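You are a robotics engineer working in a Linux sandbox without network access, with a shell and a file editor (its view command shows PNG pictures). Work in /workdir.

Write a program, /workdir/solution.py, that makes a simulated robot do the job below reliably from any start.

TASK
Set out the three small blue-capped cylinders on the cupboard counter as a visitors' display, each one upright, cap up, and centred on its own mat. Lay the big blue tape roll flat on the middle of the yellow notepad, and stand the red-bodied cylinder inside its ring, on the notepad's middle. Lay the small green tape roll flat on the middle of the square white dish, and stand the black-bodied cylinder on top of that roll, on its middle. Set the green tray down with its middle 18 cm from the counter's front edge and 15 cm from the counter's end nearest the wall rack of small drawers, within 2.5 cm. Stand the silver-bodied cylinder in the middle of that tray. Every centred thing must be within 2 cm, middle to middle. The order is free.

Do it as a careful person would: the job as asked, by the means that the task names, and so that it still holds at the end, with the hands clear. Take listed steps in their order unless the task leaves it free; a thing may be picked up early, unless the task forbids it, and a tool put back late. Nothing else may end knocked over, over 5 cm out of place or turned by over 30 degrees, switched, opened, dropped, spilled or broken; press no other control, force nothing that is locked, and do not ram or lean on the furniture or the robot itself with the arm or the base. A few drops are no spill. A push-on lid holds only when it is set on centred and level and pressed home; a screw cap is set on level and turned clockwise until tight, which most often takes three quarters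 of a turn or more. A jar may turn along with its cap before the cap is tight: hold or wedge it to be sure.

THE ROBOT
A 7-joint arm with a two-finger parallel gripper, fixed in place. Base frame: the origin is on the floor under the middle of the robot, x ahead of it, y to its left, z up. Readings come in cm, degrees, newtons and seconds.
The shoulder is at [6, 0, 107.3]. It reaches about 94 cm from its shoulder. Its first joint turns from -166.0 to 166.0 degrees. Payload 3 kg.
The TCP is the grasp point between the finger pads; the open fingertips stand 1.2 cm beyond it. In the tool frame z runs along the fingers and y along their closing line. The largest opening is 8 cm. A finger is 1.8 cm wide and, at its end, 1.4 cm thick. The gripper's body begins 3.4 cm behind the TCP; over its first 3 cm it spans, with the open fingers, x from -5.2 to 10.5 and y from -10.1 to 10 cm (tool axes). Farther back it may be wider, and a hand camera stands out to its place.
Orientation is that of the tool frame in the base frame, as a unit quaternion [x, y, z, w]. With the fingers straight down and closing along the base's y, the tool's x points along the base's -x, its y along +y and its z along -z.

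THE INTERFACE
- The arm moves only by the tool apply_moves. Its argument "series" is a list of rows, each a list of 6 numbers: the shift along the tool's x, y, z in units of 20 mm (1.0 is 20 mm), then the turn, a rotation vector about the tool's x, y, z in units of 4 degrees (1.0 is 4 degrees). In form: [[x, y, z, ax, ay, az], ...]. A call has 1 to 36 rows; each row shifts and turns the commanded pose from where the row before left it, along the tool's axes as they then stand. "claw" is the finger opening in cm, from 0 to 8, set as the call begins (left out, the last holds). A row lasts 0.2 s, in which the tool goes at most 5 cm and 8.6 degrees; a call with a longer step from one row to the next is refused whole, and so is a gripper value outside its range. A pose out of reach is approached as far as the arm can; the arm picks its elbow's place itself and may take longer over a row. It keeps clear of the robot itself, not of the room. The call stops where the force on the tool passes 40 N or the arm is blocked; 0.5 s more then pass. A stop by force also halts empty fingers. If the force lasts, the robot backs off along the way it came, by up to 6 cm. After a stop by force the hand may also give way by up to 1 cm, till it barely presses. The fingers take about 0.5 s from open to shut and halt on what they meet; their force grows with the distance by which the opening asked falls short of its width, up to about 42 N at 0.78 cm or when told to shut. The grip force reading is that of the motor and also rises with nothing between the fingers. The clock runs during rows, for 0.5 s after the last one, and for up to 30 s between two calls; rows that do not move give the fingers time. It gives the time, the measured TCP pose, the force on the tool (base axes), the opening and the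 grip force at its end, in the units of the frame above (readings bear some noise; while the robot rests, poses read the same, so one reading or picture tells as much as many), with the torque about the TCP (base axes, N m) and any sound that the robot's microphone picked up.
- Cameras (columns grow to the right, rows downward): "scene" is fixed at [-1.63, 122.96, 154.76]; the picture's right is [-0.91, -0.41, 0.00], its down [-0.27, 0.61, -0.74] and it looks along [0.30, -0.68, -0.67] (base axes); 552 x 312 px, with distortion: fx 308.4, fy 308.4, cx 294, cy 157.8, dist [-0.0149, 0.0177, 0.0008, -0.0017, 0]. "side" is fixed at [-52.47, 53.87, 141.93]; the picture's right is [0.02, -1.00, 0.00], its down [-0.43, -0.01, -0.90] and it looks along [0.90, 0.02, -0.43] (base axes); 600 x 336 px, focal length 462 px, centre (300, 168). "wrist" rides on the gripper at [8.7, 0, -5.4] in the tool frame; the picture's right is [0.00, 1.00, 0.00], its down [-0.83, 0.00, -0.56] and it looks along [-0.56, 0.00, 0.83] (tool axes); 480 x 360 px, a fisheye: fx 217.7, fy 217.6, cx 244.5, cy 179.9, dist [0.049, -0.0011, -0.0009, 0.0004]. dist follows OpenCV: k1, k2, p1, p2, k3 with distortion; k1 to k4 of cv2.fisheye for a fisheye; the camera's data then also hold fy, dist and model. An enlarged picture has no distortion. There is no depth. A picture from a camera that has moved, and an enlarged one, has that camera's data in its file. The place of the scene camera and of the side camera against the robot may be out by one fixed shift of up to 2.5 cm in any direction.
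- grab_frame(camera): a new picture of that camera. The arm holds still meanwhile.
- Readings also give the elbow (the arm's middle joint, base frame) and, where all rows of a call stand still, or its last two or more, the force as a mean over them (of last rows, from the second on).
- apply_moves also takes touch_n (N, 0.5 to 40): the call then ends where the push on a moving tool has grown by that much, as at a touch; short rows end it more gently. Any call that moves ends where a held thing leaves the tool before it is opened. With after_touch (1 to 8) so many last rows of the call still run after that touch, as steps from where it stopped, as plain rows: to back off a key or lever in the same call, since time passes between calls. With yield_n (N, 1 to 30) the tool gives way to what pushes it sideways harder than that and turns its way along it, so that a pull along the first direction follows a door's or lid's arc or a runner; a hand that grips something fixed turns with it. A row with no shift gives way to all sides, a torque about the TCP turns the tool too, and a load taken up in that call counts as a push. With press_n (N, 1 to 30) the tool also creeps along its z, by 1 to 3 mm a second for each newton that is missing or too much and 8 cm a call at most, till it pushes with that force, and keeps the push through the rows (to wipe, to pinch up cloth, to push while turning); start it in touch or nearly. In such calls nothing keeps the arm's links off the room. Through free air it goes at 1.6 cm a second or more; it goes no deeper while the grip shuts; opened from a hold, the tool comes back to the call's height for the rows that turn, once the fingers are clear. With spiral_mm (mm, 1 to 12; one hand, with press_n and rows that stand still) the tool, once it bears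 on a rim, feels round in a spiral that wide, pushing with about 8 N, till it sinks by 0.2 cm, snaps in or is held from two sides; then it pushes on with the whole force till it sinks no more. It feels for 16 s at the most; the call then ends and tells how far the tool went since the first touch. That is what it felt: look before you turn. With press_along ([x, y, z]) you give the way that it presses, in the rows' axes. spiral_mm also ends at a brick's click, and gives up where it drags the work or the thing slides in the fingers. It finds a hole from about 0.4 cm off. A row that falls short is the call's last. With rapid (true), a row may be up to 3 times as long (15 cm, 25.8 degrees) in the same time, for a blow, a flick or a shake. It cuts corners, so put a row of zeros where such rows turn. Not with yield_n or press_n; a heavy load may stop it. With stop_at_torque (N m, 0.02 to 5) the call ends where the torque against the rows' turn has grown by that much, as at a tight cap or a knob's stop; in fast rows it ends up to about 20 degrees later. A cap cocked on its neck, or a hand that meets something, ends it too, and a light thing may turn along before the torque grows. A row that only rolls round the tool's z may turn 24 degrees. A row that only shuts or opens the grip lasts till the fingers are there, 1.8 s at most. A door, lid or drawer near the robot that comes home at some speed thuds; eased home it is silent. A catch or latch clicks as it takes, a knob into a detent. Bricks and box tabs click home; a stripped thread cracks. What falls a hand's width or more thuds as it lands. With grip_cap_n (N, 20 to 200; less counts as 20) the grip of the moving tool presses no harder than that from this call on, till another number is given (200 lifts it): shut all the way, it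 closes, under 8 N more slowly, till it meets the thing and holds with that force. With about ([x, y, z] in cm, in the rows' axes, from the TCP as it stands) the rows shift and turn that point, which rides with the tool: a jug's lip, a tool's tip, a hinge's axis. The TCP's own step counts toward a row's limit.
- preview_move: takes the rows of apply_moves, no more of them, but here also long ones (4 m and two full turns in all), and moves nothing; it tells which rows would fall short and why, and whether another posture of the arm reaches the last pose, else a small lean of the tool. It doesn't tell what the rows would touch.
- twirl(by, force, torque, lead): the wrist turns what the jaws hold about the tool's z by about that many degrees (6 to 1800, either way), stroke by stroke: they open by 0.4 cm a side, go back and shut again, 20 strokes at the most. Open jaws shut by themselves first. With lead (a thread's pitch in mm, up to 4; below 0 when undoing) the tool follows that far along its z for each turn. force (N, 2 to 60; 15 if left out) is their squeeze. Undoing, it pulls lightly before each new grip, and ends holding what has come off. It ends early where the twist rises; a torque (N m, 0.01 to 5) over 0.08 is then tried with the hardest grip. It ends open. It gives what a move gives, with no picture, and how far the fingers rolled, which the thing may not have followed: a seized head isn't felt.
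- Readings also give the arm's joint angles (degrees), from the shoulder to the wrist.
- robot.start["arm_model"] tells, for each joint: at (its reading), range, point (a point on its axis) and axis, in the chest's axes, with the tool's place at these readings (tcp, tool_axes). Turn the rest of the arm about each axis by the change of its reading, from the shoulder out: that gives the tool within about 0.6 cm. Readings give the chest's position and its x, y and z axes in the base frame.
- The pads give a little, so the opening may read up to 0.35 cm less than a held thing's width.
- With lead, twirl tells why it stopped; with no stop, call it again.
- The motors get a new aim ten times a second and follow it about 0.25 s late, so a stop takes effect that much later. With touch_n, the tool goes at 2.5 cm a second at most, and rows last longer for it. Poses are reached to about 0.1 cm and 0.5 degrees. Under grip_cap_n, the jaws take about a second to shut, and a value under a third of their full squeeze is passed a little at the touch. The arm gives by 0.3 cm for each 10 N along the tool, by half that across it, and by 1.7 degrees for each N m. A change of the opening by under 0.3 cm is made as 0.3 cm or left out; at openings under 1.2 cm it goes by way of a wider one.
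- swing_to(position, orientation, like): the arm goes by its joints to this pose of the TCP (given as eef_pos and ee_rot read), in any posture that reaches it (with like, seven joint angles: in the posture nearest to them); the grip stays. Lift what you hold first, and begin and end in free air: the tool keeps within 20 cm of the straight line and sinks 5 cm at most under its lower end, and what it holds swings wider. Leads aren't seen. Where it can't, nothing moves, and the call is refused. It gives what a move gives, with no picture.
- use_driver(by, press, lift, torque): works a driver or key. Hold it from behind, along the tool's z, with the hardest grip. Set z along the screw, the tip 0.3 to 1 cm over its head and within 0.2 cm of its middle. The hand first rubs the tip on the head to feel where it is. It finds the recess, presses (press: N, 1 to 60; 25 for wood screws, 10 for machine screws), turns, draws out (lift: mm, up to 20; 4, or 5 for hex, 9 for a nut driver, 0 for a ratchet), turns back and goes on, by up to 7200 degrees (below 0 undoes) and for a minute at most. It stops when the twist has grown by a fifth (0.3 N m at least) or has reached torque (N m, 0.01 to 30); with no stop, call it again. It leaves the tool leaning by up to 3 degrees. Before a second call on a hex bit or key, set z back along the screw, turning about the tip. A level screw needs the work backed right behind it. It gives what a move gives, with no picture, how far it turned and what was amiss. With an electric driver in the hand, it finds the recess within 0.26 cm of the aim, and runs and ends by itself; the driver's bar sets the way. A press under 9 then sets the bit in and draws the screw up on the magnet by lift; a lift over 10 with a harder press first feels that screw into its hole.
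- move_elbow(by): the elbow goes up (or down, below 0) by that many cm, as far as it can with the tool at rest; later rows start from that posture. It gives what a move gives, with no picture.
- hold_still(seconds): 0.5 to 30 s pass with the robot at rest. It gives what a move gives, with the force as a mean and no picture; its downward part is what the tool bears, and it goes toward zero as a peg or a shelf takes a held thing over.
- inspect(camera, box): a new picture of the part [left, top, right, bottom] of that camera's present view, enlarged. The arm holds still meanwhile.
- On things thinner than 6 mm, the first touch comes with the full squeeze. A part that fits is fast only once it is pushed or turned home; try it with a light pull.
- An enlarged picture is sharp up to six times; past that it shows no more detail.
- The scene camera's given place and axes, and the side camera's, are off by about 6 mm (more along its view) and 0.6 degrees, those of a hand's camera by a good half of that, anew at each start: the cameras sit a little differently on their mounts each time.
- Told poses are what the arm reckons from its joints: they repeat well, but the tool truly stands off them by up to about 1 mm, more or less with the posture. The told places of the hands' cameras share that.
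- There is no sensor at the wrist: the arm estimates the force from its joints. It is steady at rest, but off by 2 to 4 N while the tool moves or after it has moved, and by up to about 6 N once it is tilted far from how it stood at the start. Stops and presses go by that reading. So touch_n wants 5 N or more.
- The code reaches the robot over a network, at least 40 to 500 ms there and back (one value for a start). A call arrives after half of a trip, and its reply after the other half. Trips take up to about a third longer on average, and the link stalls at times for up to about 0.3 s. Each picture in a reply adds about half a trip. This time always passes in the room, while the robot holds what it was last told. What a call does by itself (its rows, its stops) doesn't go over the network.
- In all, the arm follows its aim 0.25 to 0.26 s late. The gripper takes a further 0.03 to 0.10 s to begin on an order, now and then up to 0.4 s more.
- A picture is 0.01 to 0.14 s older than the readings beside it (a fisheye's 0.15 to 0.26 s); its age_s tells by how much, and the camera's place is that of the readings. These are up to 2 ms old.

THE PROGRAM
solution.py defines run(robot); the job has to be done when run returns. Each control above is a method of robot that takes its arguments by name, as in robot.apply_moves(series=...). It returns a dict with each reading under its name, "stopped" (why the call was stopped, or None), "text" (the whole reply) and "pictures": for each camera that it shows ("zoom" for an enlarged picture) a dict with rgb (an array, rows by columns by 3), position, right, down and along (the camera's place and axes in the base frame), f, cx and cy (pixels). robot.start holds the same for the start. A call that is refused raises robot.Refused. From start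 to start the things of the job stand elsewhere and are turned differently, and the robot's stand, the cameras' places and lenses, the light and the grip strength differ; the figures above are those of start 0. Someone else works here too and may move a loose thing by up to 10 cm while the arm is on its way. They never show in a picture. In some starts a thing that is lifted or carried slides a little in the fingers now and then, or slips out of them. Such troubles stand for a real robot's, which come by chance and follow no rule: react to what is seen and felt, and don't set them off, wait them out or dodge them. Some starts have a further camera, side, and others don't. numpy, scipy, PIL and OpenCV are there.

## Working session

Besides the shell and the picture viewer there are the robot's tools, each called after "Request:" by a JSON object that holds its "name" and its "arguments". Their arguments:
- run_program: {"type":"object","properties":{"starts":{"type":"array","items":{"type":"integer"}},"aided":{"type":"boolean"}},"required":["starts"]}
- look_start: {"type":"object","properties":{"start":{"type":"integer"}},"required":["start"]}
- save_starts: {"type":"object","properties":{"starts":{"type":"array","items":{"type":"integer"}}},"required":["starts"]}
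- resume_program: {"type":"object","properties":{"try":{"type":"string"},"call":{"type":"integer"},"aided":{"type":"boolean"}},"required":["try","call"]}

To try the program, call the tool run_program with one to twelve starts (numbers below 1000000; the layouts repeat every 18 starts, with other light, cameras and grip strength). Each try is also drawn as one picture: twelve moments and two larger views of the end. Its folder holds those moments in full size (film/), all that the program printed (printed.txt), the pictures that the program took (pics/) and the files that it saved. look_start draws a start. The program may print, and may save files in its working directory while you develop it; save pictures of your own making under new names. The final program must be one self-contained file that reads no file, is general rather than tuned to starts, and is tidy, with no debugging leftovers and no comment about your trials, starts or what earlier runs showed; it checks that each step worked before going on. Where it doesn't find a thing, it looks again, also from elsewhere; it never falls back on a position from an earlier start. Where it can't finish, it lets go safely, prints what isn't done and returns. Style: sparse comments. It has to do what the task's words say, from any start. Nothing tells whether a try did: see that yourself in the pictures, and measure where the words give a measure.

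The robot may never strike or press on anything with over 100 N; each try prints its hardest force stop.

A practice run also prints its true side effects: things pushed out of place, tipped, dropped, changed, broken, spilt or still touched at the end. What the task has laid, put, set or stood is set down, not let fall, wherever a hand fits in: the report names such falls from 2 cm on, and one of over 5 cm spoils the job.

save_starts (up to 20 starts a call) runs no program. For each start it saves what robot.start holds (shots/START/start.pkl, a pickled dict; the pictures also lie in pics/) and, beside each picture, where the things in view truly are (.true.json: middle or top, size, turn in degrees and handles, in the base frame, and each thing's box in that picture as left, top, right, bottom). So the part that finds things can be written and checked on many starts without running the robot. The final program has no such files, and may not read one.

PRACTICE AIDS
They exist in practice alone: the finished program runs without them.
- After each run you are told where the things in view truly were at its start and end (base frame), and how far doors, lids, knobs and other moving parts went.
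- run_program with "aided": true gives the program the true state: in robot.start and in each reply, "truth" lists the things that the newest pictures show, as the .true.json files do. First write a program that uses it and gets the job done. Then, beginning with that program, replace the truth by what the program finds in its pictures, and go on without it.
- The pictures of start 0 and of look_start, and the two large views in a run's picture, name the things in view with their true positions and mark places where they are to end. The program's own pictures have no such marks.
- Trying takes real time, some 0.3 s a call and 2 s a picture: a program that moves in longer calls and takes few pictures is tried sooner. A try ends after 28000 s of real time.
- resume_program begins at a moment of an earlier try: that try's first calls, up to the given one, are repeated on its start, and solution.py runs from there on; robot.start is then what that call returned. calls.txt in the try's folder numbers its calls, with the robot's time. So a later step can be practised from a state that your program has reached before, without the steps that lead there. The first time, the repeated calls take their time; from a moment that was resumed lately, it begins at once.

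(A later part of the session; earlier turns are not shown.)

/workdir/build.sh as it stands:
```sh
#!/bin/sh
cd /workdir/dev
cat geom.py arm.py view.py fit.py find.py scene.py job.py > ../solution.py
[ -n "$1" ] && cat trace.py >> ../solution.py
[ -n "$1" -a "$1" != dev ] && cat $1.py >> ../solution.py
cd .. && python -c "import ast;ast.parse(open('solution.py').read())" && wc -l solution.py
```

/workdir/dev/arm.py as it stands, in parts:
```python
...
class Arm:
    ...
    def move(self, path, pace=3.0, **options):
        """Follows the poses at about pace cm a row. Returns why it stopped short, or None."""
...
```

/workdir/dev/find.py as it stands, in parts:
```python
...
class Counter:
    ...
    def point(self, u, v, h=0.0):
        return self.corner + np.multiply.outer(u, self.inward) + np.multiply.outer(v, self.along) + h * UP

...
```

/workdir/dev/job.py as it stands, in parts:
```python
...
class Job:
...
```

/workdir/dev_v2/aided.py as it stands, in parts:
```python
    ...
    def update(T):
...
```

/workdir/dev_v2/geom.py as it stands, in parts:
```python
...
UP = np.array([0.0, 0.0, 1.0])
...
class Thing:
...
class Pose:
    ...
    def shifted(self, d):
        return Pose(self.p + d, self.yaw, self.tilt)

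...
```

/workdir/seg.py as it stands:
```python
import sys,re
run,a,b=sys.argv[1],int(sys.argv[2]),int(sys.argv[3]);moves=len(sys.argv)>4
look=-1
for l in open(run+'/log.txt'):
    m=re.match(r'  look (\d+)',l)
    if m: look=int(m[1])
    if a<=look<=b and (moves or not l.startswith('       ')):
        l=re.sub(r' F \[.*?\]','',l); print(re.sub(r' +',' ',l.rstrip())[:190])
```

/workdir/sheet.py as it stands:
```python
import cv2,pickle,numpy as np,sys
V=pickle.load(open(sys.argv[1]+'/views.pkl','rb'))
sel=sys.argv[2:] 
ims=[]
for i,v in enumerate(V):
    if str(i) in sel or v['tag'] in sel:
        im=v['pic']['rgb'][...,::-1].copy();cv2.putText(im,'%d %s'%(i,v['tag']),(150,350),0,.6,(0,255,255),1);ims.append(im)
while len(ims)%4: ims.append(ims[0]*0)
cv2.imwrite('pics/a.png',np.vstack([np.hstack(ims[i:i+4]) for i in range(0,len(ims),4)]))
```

```bash
cd /workdir; grep -n "DROP" runs/012_start106/log.txt; grep -n "look 3[012] " runs/012_start106/log.txt; awk '$2>165 && $2<200' runs/012_start106/calls.txt | cut -c1-70 | head -20; cat > dev/upside.py <<'E'


_survey = Job.survey
def _inject(job, swerve):
    _survey(job, swerve)
    job.scene.last_seen["silver"] = Thing("silver", job.scene.counter.point(12, 14))
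Job.survey = _inject
_run2 = run
def run(robot):
    robot.start.setdefault("arm_model", {"point": [[6.0, 0, 0]]})
    a = Arm(robot); a.move([a.pose.shifted(14 * UP)], claw=8)
    robot.start.update(a.state)
    _run2(robot)
E
./build.sh upside
```

```text
52:DROP roll [ 9.63 50.83  4.38]
137:DROP silver [11.45 14.18  4.44]
134:  look 30 t 159.8
142:  look 31 t 171.3
147:  look 32 t 176.8
81 166.9 s apply_moves
82 171.3 s apply_moves
83 171.6 s grab_frame
84 176.8 s apply_moves
85 177.2 s grab_frame
86 180.9 s apply_moves
87 181.2 s grab_frame
88 185.1 s apply_moves
89 185.4 s grab_frame
90 190.3 s apply_moves
91 190.6 s grab_frame
92 195.5 s apply_moves
93 195.8 s grab_frame
1687 solution.py
```

Request:
{"name": "resume_program", "arguments": {"try": "012_start106", "call": 84}}

```text
start 106: the program ran to its end; ended at 799 s after 327 calls; force stops 0; side effects: none; picture: runs/017_start106/film.png
truly, at the start (base frame, cm): masking tape middle [33.4, 44.1, 90.7], turned 176.0 degrees; notepad middle [75.0, 20.0, 89.9], turned -90.0 degrees; finished large-bore cylinder middle [48.0, 21.0, 90.7], turned 180.0 degrees; insulating tape middle [39.5, -6.1, 90.4], turned 63.0 degrees; weighing dish top [34.7, 31.4, 89.8], turned -34.0 degrees; finished small-bore cylinder middle [48.0, 32.0, 90.7], turned -180.0 degrees; finished goods tray middle [68.2, -2.6, 90.2], turned -90.0 degrees; cupboard counter top [50.0, 25.0, 89.5], turned -180.0 degrees; finished large-bore cylinder middle [37.0, 22.0, 90.7], turned -180.0 degrees; finished goods tray top [68.2, -2.6, 89.8], turned -90.0 degrees; batch card middle [40.0, 10.0, 89.7], its own corners [[36.2, 16.3, 89.5], [36.2, 3.7, 89.5], [43.8, 3.7, 89.5], [43.8, 16.3, 89.5]], 100%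 lying open; rework drawer middle [82.2, -10.1, 114.1], slid to 0.0 (shut 0.0, open 10.5); bolts drawer middle [82.2, -0.7, 114.1], slid to 0.0 (shut 0.0, open 10.5); cylinder cap middle [48.0, 21.0, 92.0], turned 180.0 degrees; pistons drawer middle [82.2, 8.7, 114.1], slid to 0.0 (shut 0.0, open 10.5); cylinder cap middle [37.0, 22.0, 92.0], turned 180.0 degrees
truly, at the end (base frame, cm): masking tape middle [74.8, 21.1, 91.5], turned -42.0 degrees; notepad middle [75.0, 20.0, 89.9], turned -90.0 degrees; finished large-bore cylinder middle [75.0, 20.0, 91.5], turned -26.0 degrees; insulating tape middle [34.7, 31.4, 90.7], turned 51.0 degrees; weighing dish top [34.7, 31.4, 89.8], turned -34.0 degrees; finished small-bore cylinder middle [34.7, 31.4, 92.9], turned 175.0 degrees; finished goods tray middle [46.6, -6.7, 90.2], turned -90.0 degrees; cupboard counter top [50.0, 25.0, 89.5], turned -180.0 degrees; finished large-bore cylinder middle [46.7, -6.9, 91.0], turned 28.0 degrees; finished goods tray top [46.6, -6.7, 89.8], turned -90.0 degrees; cylinder cap middle [46.7, -6.9, 92.3], turned 28.0 degrees; large piston middle [46.7, -6.9, 91.3], turned -28.0 degrees; batch card middle [40.0, 10.0, 89.7], its own corners [[36.2, 16.3, 89.5], [36.2, 3.7, 89.5], [43.8, 3.7, 89.5], [43.8, 16.3, 89.5]], 100% lying open; bolts drawer middle [82.2, -0.7, 114.1], slid to 0.0 (shut 0.0, open 10.5); rework drawer middle [82.2, -10.1, 114.1], slid to 0.0 (shut 0.0, open 10.5); pistons drawer middle [82.2, 8.7, 114.1], slid to 0.0 (shut 0.0, open 10.5)
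truly, parts that move: rework drawer slides from 0 (shut) to 105 (open) mm: 0 at the start, 0 to 0 on the way, 0 at the end; bolts drawer slides from 0 (shut) to 105 (open) mm: 0 at the start, 0 to 0 on the way, 0 at the end; pistons drawer slides from 0 (shut) to 105 (open) mm: 0 at the start, 0 to 0 on the way, 0 at the end; springs drawer slides from 0 (shut) to 105 (open) mm: 0 at the start, 0 to 0 on the way, 0 at the end
Trying again: the green tape roll is no longer where it was.
Trying again: the green tape roll is no longer where it was.
The display is set out.
```

```bash
cd /workdir; python summ.py 'runs/017*' | cut -c1-600; grep -E "ASKEW|UPTURNED|PLAN|LOSE|PLACED|lower|swing" runs/017_start106/log.txt | sed -E 's/ +/ /g; s/F \[.*//; s/gap.*J/J/' | cut -c1-150 | tail -n +8
```

```text
017_start106 looks 83 t 796.4 | sw sw sw sw sw sw sw S z89.56 L91.8 D62.4 @20 load? @21 load? @21 roll moved 2.0 @22 load? @23 LOSE silver silver=inf @24 roll moved 1.4 silver=inf @36 LOSE roll @36<the green tape roll is no longer where it was.> @39 LOSE roll @39<the green tape roll is no longer where it was.> roll=inf silver=0.20 red=0.01 ring=1.13 roll=0.03 sw black=0.07 I CPU 19.0
 ASKEW silver False
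 UPTURNED silver True [ 4.8 14.17 1.45]
PLAN silver [ 4.8 14.17 2.9 ] -> [17. 32. 0.] grip [ 1.03 0. -0.73] yaw -14 open 6.5
 lower True [ 0.06 -0.01 -0.05]
 LOSE silver
PLACED silver offset inf
 ASKEW silver True [17.56 32.05 1.9 ] [46.05 11.16 91.46] axis [-1. -0.01 -0. ] lean 90
PLAN silver [19.01 32.06 1.9 ] -> [20. 32. 0.] grip [-1.31 0. 0.91] yaw 1 open 6.5
 lower True [-0.01 0.09 -0.1 ]
PLACED silver offset inf
PLAN roll [ 9.03 51.5 0.3 ] -> [ 6.2 52.35 0.3 ] grip [0. 0. 2.1] yaw 59 open 8.0
 LOSE roll
PLAN roll [10.01 51.17 0.3 ] -> [ 6.2 52.35 0.3 ] grip [0. 0. 2.1] yaw 43 open 8.0
 LOSE roll
 ASKEW roll True [ 9.77 50.8 1.86] [38.21 29.89 91.43] axis [ 0. -0. 1.] lean 0
PLAN roll [ 9.76 50.81 0.91] -> [20. 65. 0.] grip [0. 0. 2.1] yaw 193 open 8.0
 lower True [ 0.04 0.01 -0.08]
PLACED roll offset inf
PLAN silver [19.7 31.71 0. ] -> [18.03 14.28 0.3 ] grip [0. 0. 2.15] yaw 119 open 6.5
 lower True [ 0.03 0.03 -0.12]
PLACED silver offset 0.20
PLAN red [19.57 41.95 -0. ] -> [46.48 40.84 0.8 ] grip [-1.05 0. 2.12] yaw 27 open 6.5
 lower True [ 0.03 -0.06 -0.21]
PLACED red offset 0.01
PLAN ring [ 4.98 65.07 -0. ] -> [46.5 40.83 0.8 ] grip [-0.75 4.7 1.99] yaw 54 open 4.0
 lower True [ 0.01 0.06 -0.13]
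PLACED ring offset 1.13
PLAN roll [20.08 65.02 0. ] -> [ 6.2 52.35 0.3 ] grip [0. 0. 2.1] yaw 1 open 8.0
 lower True [-0.06 -0.01 -0.04]
PLACED roll offset 0.03
 swing 0 {} [ 8.08 46.68 23.99] yaw -5 tilt -0 J [ 38 -29 2 138 1 71 44] 
PLAN black [19.52 52.87 -0. ] -> [ 6.17 52.38 2.2 ] grip [0. 0. 2.15] yaw -8 open 6.5
 lower True [ 0.07 0.03 -0.06]
PLACED black offset 0.07
```

```bash
cd /workdir; sed -i 's/^DROPS = .*/DROPS = dict(roll=1, black=2, silver=1, red=1, ring=1, tray=1)/' dev/drops.py; ./build.sh drops
```

```text
1707 solution.py
```

Request:
{"name": "run_program", "arguments": {"starts": [117,118,119], "aided": true}}

```text
start 117: the program ran to its end; ended at 1137 s after 617 calls; force stops 0; side effects: finished goods tray was let fall 4 cm into its place; picture: runs/018_start117/film.png
truly, at the start (base frame, cm): masking tape middle [36.6, 39.1, 90.7], turned 78.0 degrees; notepad middle [66.7, 15.2, 89.9], turned -88.0 degrees; finished large-bore cylinder middle [48.0, 16.0, 90.7], turned 180.0 degrees; insulating tape middle [52.1, -16.0, 90.4], turned 121.0 degrees; weighing dish top [32.6, 26.1, 89.8], turned -73.0 degrees; finished small-bore cylinder middle [48.0, 27.0, 90.7], turned 180.0 degrees; finished goods tray middle [68.6, -10.2, 90.2], turned -90.0 degrees; cupboard counter top [50.0, 20.0, 89.5], turned 180.0 degrees; finished large-bore cylinder middle [37.0, 17.0, 90.7], turned 180.0 degrees; finished goods tray top [68.6, -10.2, 89.8], turned -90.0 degrees; cylinder cap middle [37.0, 17.0, 92.0], turned 180.0 degrees; large piston middle [37.0, 17.0, 91.0], turned 120.0 degrees; cylinder cap middle [48.0, 16.0, 92.0], turned 180.0 degrees; batch card middle [40.0, 5.0, 89.7], its own corners [[36.2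, 11.3, 89.5], [36.2, -1.4, 89.5], [43.8, -1.4, 89.5], [43.8, 11.3, 89.5]], 100% lying open; cylinder cap middle [48.0, 27.0, 92.0], turned 180.0 degrees; weighing dish middle [32.6, 26.1, 90.0], turned -73.0 degrees
truly, at the end (base frame, cm): masking tape middle [65.9, 15.1, 91.5], turned 168.0 degrees; notepad middle [66.7, 15.2, 89.9], turned -88.0 degrees; finished large-bore cylinder middle [66.9, 15.1, 91.5], turned 170.0 degrees; insulating tape middle [32.7, 26.5, 90.7], turned 104.0 degrees; weighing dish top [32.7, 26.4, 89.8], turned -73.0 degrees; finished small-bore cylinder middle [32.7, 26.5, 92.9], turned -86.0 degrees; finished goods tray middle [65.8, -1.9, 90.7], turned -90.0 degrees; cupboard counter top [50.0, 20.0, 89.5], turned 180.0 degrees; finished large-bore cylinder middle [37.0, 17.0, 90.7], turned 180.0 degrees; finished goods tray top [65.8, -1.9, 90.3], turned -90.0 degrees; batch card middle [40.0, 5.0, 89.7], its own corners [[36.2, 11.3, 89.5], [36.2, -1.4, 89.5], [43.8, -1.4, 89.5], [43.8, 11.3, 89.5]], 100% lying open; cylinder cap middle [37.0, 17.0, 92.0], turned 180.0 degrees; bolts drawer middle [82.2, -5.7, 114.1], slid to 0.0 (shut 0.0, open 10.5); rework drawer middle [82.2, -15.1, 114.1], slid to 0.0 (shut 0.0, open 10.5); cylinder cap middle [66.9, 15.1, 92.8], turned 170.0 degrees; pistons drawer middle [82.2, 3.7, 114.1], slid to 0.0 (shut 0.0, open 10.5)
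truly, parts that move: springs drawer slides from 0 (shut) to 105 (open) mm: 0 at the start, 0 to 0 on the way, 0 at the end; bolts drawer slides from 0 (shut) to 105 (open) mm: 0 at the start, 0 to 0 on the way, 0 at the end; rework drawer slides from 0 (shut) to 105 (open) mm: 0 at the start, 0 to 0 on the way, 0 at the end; pistons drawer slides from 0 (shut) to 105 (open) mm: 0 at the start, 0 to 0 on the way, 0 at the end
Trying again: test drop of roll.
Trying again: the green tape roll is no longer where it was.
Trying again: test drop of tray.
Trying again: the green tray is no longer where it was.
Trying again: the green tray is no longer where it was.
Trying again: test drop of red.
Trying again: test drop of ring.
Trying again: there is no free way for the hand.
Could not put it aside: there is no free way for the hand.
Trying again: test drop of black.
Trying again: test drop of black.
Trying again: the green tray is no longer where it was.
Trying again: the green tray is no longer where it was.
Trying again: the green tray is no longer where it was.
Trying again: the green tray is no longer where it was.
Not in place: green tray, silver cylinder.

start 118: the program ran to its end; ended at 1078 s after 568 calls; force stops 0; side effects: cylinder black tipped; cylinder black piston tipped; cylinder black spring tipped; finished goods tray was let fall 4 cm into its place; picture: runs/018_start118/film.png
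truly, at the start (base frame, cm): masking tape middle [7.8, 65.8, 90.7], turned -135.0 degrees; notepad middle [49.5, 70.7, 89.9], turned -45.0 degrees; finished large-bore cylinder middle [29.7, 52.3, 90.7], turned -135.0 degrees; insulating tape middle [37.7, 47.3, 90.4], turned 53.0 degrees; weighing dish top [12.3, 49.6, 89.8], turned -169.0 degrees; finished small-bore cylinder middle [21.9, 60.1, 90.7], turned -135.0 degrees; finished goods tray middle [63.0, 49.4, 90.2], turned -45.0 degrees; cupboard counter top [28.3, 56.6, 89.5], turned -135.0 degrees; finished large-bore cylinder middle [21.2, 45.3, 90.7], turned -135.0 degrees; finished goods tray top [63.0, 49.4, 89.8], turned -45.0 degrees; weighing dish middle [12.3, 49.6, 90.0], turned -169.0 degrees; sponge middle [-1.4, 76.4, 91.1]; cylinder cap middle [21.2, 45.3, 92.0], turned -135.0 degrees; cylinder cap middle [21.9, 60.1, 92.0], turned -135.0 degrees; cylinder cap middle [29.7, 52.3, 92.0], turned -135.0 degrees
truly, at the end (base frame, cm): masking tape middle [48.6, 71.3, 91.5], turned 37.0 degrees; notepad middle [49.5, 70.7, 89.9], turned -45.0 degrees; finished large-bore cylinder middle [49.6, 70.8, 91.5], turned 18.0 degrees; insulating tape middle [12.4, 49.8, 90.7], turned 49.0 degrees; weighing dish top [12.3, 49.7, 89.8], turned -169.0 degrees; finished small-bore cylinder middle [19.4, 50.3, 91.5], turned -62.0 degrees; finished goods tray middle [54.6, 52.2, 90.7], turned -45.0 degrees; cupboard counter top [28.3, 56.6, 89.5], turned -135.0 degrees; finished large-bore cylinder middle [21.2, 45.3, 90.7], turned -135.0 degrees; finished goods tray top [54.6, 52.3, 90.3], turned -45.0 degrees; cylinder cap middle [21.2, 45.3, 92.0], turned -135.0 degrees; large piston middle [21.2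, 45.3, 91.0], turned 165.0 degrees; cylinder cap middle [20.5, 50.9, 91.5], turned -62.0 degrees; weighing dish middle [12.3, 49.7, 90.0], turned -169.0 degrees; batch card middle [31.7, 38.7, 89.7], its own corners [[24.5, 40.6, 89.5], [33.3, 31.5, 89.5], [38.8, 36.8, 89.5], [30.0, 45.9, 89.5]], 100% lying open
truly, parts that move: bolts drawer slides from 0 (shut) to 105 (open) mm: 0 at the start, 0 to 0 on the way, 0 at the end; rework drawer slides from 0 (shut) to 105 (open) mm: 0 at the start, 0 to 0 on the way, 0 at the end; pistons drawer slides from 0 (shut) to 105 (open) mm: 0 at the start, 0 to 0 on the way, 0 at the end; springs drawer slides from 0 (shut) to 105 (open) mm: 0 at the start, 0 to 0 on the way, 0 at the end
Trying again: test drop of roll.
Trying again: the green tape roll is no longer where it was.
Trying again: the green tray slipped out of the fingers.
Trying again: test drop of tray.
Trying again: the green tray is no longer where it was.
Trying again: the red cylinder slipped out of the fingers.
Trying again: test drop of red.
Trying again: the blue tape roll slipped out of the fingers.
Trying again: test drop of ring.
Trying again: test drop of black.
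Trying again: test drop of black.
Trying again: the hand has no room to move the black cylinder.
Trying again: the hand has no room to move the black cylinder.
Trying again: the hand has no room to move the black cylinder.
Trying again: the hand has no room to move the black cylinder.
Trying again: the green tray is no longer where it was.
Trying again: the green tray is no longer where it was.
Trying again: the green tray is no longer where it was.
Trying again: the hand has no room to move the black cylinder.
Trying again: the green tray is no longer where it was.
Not in place: green tray, silver cylinder, black cylinder.

start 119: the program ran to its end; ended at 840 s after 504 calls; force stops 0; side effects: none; picture: runs/018_start119/film.png
truly, at the start (base frame, cm): masking tape middle [11.1, 66.5, 90.7], turned -138.0 degrees; notepad middle [46.3, 66.5, 89.9], turned 138.0 degrees; finished large-bore cylinder middle [29.7, 52.3, 90.7], turned -135.0 degrees; insulating tape middle [38.9, 26.7, 90.4], turned -124.0 degrees; weighing dish top [9.1, 50.7, 89.8], turned 145.0 degrees; finished small-bore cylinder middle [21.9, 60.1, 90.7], turned -135.0 degrees; finished goods tray middle [62.3, 50.0, 90.2], turned -45.0 degrees; cupboard counter top [28.3, 56.6, 89.5], turned -135.0 degrees; finished large-bore cylinder middle [21.2, 45.3, 90.7], turned -135.0 degrees; finished goods tray top [62.3, 50.0, 89.8], turned -45.0 degrees; weighing dish middle [9.1, 50.7, 90.0], turned 145.0 degrees; sponge middle [-1.4, 76.4, 91.1]; cylinder cap middle [21.2, 45.3, 92.0], turned -135.0 degrees; cylinder cap middle [21.9, 60.1, 92.0], turned -135.0 degrees
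truly, at the end (base frame, cm): masking tape middle [46.0, 65.9, 91.5], turned 90.0 degrees; notepad middle [46.3, 66.5, 89.9], turned 138.0 degrees; finished large-bore cylinder middle [46.6, 66.7, 91.5], turned -159.0 degrees; insulating tape middle [9.2, 50.7, 90.7], turned -116.0 degrees; weighing dish top [9.1, 50.6, 89.8], turned 145.0 degrees; finished small-bore cylinder middle [20.1, 45.7, 90.7], turned -114.0 degrees; finished goods tray middle [48.5, 31.9, 90.2], turned -45.0 degrees; cupboard counter top [28.3, 56.6, 89.5], turned -135.0 degrees; finished large-bore cylinder middle [48.4, 31.6, 91.0], turned -139.0 degrees; finished goods tray top [48.5, 31.9, 89.8], turned -45.0 degrees; cylinder cap middle [48.4, 31.6, 92.3], turned -139.0 degrees; large piston middle [48.3, 31.5, 91.3], turned 145.0 degrees; batch card middle [31.8, 38.9, 89.7], its own corners [[24.7, 40.7, 89.5], [33.6, 31.7, 89.5], [39.0, 37.1, 89.5], [30.0, 46.1, 89.5]], 100% lying open; cylinder cap middle [20.1, 45.7, 92.0], turned -114.0 degrees
truly, parts that move: bolts drawer slides from 0 (shut) to 105 (open) mm: 0 at the start, 0 to 0 on the way, 0 at the end; rework drawer slides from 0 (shut) to 105 (open) mm: 0 at the start, 0 to 0 on the way, 0 at the end; pistons drawer slides from 0 (shut) to 105 (open) mm: 0 at the start, 0 to 0 on the way, 0 at the end; springs drawer slides from 0 (shut) to 105 (open) mm: 0 at the start, 0 to 0 on the way, 0 at the end
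Trying again: test drop of roll.
Trying again: the green tape roll is no longer where it was.
Trying again: test drop of tray.
Trying again: the green tray is no longer where it was.
Trying again: test drop of red.
Trying again: test drop of ring.
Trying again: test drop of black.
Trying again: test drop of black.
Trying again: the hand has no room to move the black cylinder.
Trying again: the hand has no room to move the black cylinder.
Trying again: the hand has no room to move the black cylinder.
Trying again: the hand has no room to move the black cylinder.
Trying again: test drop of silver.
Not in place: black cylinder.
```

```bash
cd /workdir; for s in 117 118 119; do echo == $s; grep -E "ASKEW|UPTURNED|PLAN (tray|black|ring)|PLACED (tray|black|ring)|DROP (tray|black|ring)|PRINT.*(room|free|tray)|  look" runs/018_start$s/log.txt | awk '/look/{l=$2;next}{print l, $0}' | sed -E 's/ +/ /g; s/Trying again: //; s/\] \[[^]]*\] axis/] axis/; s/grip \[[^]]*\]//' | cut -c1-110 | head -${N:-24}; done
```

```text
== 117
19 ASKEW roll True [10.5 53.98 1.45] axis [0.16 0.05 0.99] lean 10
27 PLAN tray [40.28 15.89 -0. ] -> [18. 14.3 0. ]  yaw 90 open 3.0
32 DROP tray [37.36 24.21 4.7 ]
32 PRINT test drop of tray.
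33 PLAN tray [37.81 24.48 0. ] -> [18. 14.3 0. ]  yaw 88 open 3.0
34 PRINT the green tray is no longer where it was.
38 ASKEW tray True [37.46 24.17 1.06] axis [ 0. -0.05 1. ] lean 3
38 PLAN tray [37.46 24.21 0.37] -> [18. 14.3 0. ]  yaw 90 open 3.0
39 PRINT the green tray is no longer where it was.
43 ASKEW tray True [37.48 24.19 1.06] axis [ 0. -0.05 1. ] lean 3
55 PLAN ring [ 8.07 64.98 -0. ] -> [38.56 41.14 0.8 ]  yaw 97 open 4.0
60 DROP ring [33.72 40.3 4.41]
65 ASKEW ring True [33.5 40.18 3.68] axis [-0.32 -0.06 0.95] lean 19
70 ASKEW red True [38.33 41.02 2.31] axis [0.13 0.1 0.99] lean 9
73 PRINT there is no free way for the hand.
73 PRINT Could not put it aside: there is no free way for the hand.
77 ASKEW ring True [35.25 40.9 3.71] axis [-0.33 -0.02 0.94] lean 19
78 PLAN ring [35.66 40.93 2.53] -> [14. 65. 0.]  yaw 14 open 4.0
84 PLACED ring offset inf
84 PLAN ring [14.05 64.92 -0. ] -> [38.59 41.15 0.8 ]  yaw 89 open 4.0
90 PLACED ring offset 0.83
98 PLAN black [19.48 52.86 -0. ] -> [ 4.16 52.43 2.2 ]  yaw -12 open 6.5
103 DROP black [ 5.54 53.96 4.48]
104 PLAN black [ 5.39 53.97 2.2 ] -> [ 4.18 52.42 2.2 ]  yaw -15 open 6.5
== 118
18 ASKEW roll True [ 9.19 53.43 1.89] axis [0. 0.01 1. ] lean 0
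24 PLAN tray [41.11 16.36 0. ] -> [18. 14.3 0. ]  yaw 135 open 3.0
27 PRINT the green tray slipped out of the fingers.
28 PLAN tray [40.57 16.37 -0. ] -> [18. 14.3 0. ]  yaw 136 open 3.0
33 DROP tray [37.27 24.35 4.49]
33 PRINT test drop of tray.
34 PLAN tray [37.57 24.63 0. ] -> [18. 14.3 0. ]  yaw 133 open 3.0
35 PRINT the green tray is no longer where it was.
39 ASKEW tray True [37.26 24.35 1.05] axis [ 0.03 -0.04 1. ] lean 3
55 PLAN ring [13.66 66.87 0. ] -> [46.71 40.89 0.8 ]  yaw 268 open 4.0
58 PLAN ring [13.1 67.59 -0. ] -> [46.71 40.89 0.8 ]  yaw 269 open 4.0
63 DROP ring [42.62 40.95 4.48]
68 ASKEW ring True [42.33 41.01 3.74] axis [-0.24 -0.22 0.95] lean 19
69 PLAN ring [42.74 40.99 2.55] -> [20. 38. 0.]  yaw 59 open 4.0
75 PLACED ring offset inf
81 PLAN black [19.55 52.84 0. ] -> [ 5.65 52.36 2.2 ]  yaw 60 open 6.5
86 DROP black [ 6.92 53.95 4.35]
87 PLAN black [ 6.93 53.92 2.2 ] -> [ 5.66 52.36 2.2 ]  yaw 53 open 6.5
92 DROP black [ 8.14 50.45 4.4 ]
97 ASKEW black False
97 UPTURNED black False 
103 ASKEW black False
103 UPTURNED black False 
108 ASKEW black False
== 119
18 ASKEW roll True [ 9.14 56.7 1.64] axis [0.14 0.19 0.97] lean 14
24 PLAN tray [41. 17.32 -0. ] -> [18. 14.3 0. ]  yaw 135 open 3.0
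29 DROP tray [37.24 24.3 4.43]
29 PRINT test drop of tray.
30 PLAN tray [37.79 24.54 0. ] -> [18. 14.3 0. ]  yaw 132 open 3.0
31 PRINT the green tray is no longer where it was.
35 ASKEW tray True [37.39 24.22 1.16] axis [ 0.04 -0.04 1. ] lean 3
35 PLAN tray [37.39 24.25 0.46] -> [23. 14. 0.]  yaw 135 open 3.0
41 PLACED tray offset 5.17
53 PLAN ring [16.49 65.11 -0. ] -> [41.72 40.15 0.8 ]  yaw 251 open 4.0
58 DROP ring [37.97 38.35 4.46]
63 ASKEW ring True [37.84 38.2 3.78] axis [-0.1 -0.31 0.95] lean 19
63 PLAN ring [38.19 38.38 2.59] -> [41. 17. 0.]  yaw 58 open 4.0
69 PLACED ring offset inf
69 PLAN ring [40.92 17.12 -0. ] -> [41.69 40.17 0.8 ]  yaw -19 open 4.0
75 PLACED ring offset 0.70
81 PLAN black [19.54 52.92 -0. ] -> [ 3.95 55.35 2.2 ]  yaw 75 open 6.5
86 DROP black [ 5.35 56.89 4.4 ]
87 PLAN black [ 5.24 56.83 2.2 ] -> [ 3.95 55.35 2.2 ]  yaw 72 open 6.5
92 DROP black [ 6.55 53.48 4.33]
97 ASKEW black True [ 7.06 46.97 1.94] axis [0.76 0.65 0.04] lean 88
97 PRINT the hand has no room to move the black cylinder.
97 PRINT the hand has no room to move the black cylinder.
97 PRINT the hand has no room to move the black cylinder.
```

```bash
cd /workdir; python seg.py runs/018_start118 39 41 | grep -v "fit dish\|search" | head -8; python summ.py runs/018_start118 | cut -c300-1100; python seg.py runs/018_start117 70 74 m | grep -v "fit \|search" | cut -c1-130| head -14;  python sheet.py runs/018_start118 94 95 96 97; python -c "
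import cv2;im=cv2.imread('/workdir/pics/a.png');cv2.imwrite('/workdir/pics/a.png',cv2.resize(im,None,fx=.8,fy=.8,interpolation=cv2.INTER_AREA))"
```

```text
 look 39 t 278.2
 ASKEW tray True [37.26 24.35 1.05] [54.57 52.2 90.52] axis [ 0.03 -0.04 1. ] lean 3
 truth {'name': 'finished goods tray', 'centre': [54.6, 52.2, 90.7], 'yaw': -45.0, 'tilt': 3, 'foot_top_z': [89.5, 91.9]}
PLAN red [19.72 41.93 0. ] -> [46.62 40.9 0.8 ] grip [-1.05 0. 2.12] yaw 66 open 6.5
 look 40 t 286.1
 look 41 t 289.7
was.> @42<the red cylinder slipped out of the fingers.> @48<test drop of red.> red=0.07 @56 dish moved 1.3 @57<the blue tape roll slipped out of the fingers.> sw @63<test drop of ring.> @64 LOSE red @75 dish moved 1.7 ring=inf roll=0.29 @84 load? @86<test drop of black.> @87 black moved 2.0 @92<test drop of black.> @117<the hand has no room to move the black cylinder.> @117<the hand has no room to move the black cylinder.> @117<the hand has no room to move the black cylinder.> @117<the hand has no room to move the black cylinder.> @118 LOSE tray @118<the green tray is no longer where it was.> @123 LOSE tray @123<the green tray is no longer where it was.> @128 LOSE tray @128<the green tray is no longer where it was.> ring=1.12 @138<the hand has no room to move the black cylinder.> @139 LOSE 
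 look 70 t 477.7
 ASKEW red True [38.33 41.02 2.31] [66.8 14.88 91.86] axis [0.13 0.1 0.99] lean 9
 truth {'name': 'masking tape', 'centre': [62.0, 14.1, 93.3], 'yaw': 75.0, 'tilt': 19, 'foot_top_z': [89.7, 96.9]}
 truth {'name': 'finished large-bore cylinder', 'centre': [67.0, 15.1, 91.5], 'yaw': 171.0, 'tilt': 0, 'foot_top_z': [90.3, 92.8]}
 truth {'name': 'cylinder cap', 'centre': [67.0, 15.1, 92.8], 'yaw': 171.0, 'tilt': 0, 'foot_top_z': [92.4, 93.2]}
PLAN red [38.14 40.88 0.88] -> [17. 32. 0.] grip [0.34 0. 2.85] yaw 74 open 6.5
 apply 26 {'claw': 8} [31.5 41.76 10.99] yaw 74 tilt -2 gap 7.98 J [ -4 6 20 121 0 52 -58]
 look 71 t 488.4
 apply 7 {'claw': 6.5} [38.35 41.06 7.35] yaw 74 tilt -3 gap 6.48 J [ -3 20 18 109 -5 51 -57]
 look 72 t 492.1
 apply 9 {'touch_n': 8} [38.32 40.98 3.72] yaw 74 tilt -3 gap 6.48 J [ -3 23 17 111 -6 46 -57]
 apply 4 {'claw': 0.0} [38.33 41.06 3.74] yaw 74 tilt -2 gap 3.91 J [ -3 23 17 110 -6 47 -56]
 apply 7 {} [38.28 41.06 7.59] yaw 74 tilt -2 gap 3.91 J [ -3 19 18 109 -5 51 -57]
 look 73 t 500.3
```

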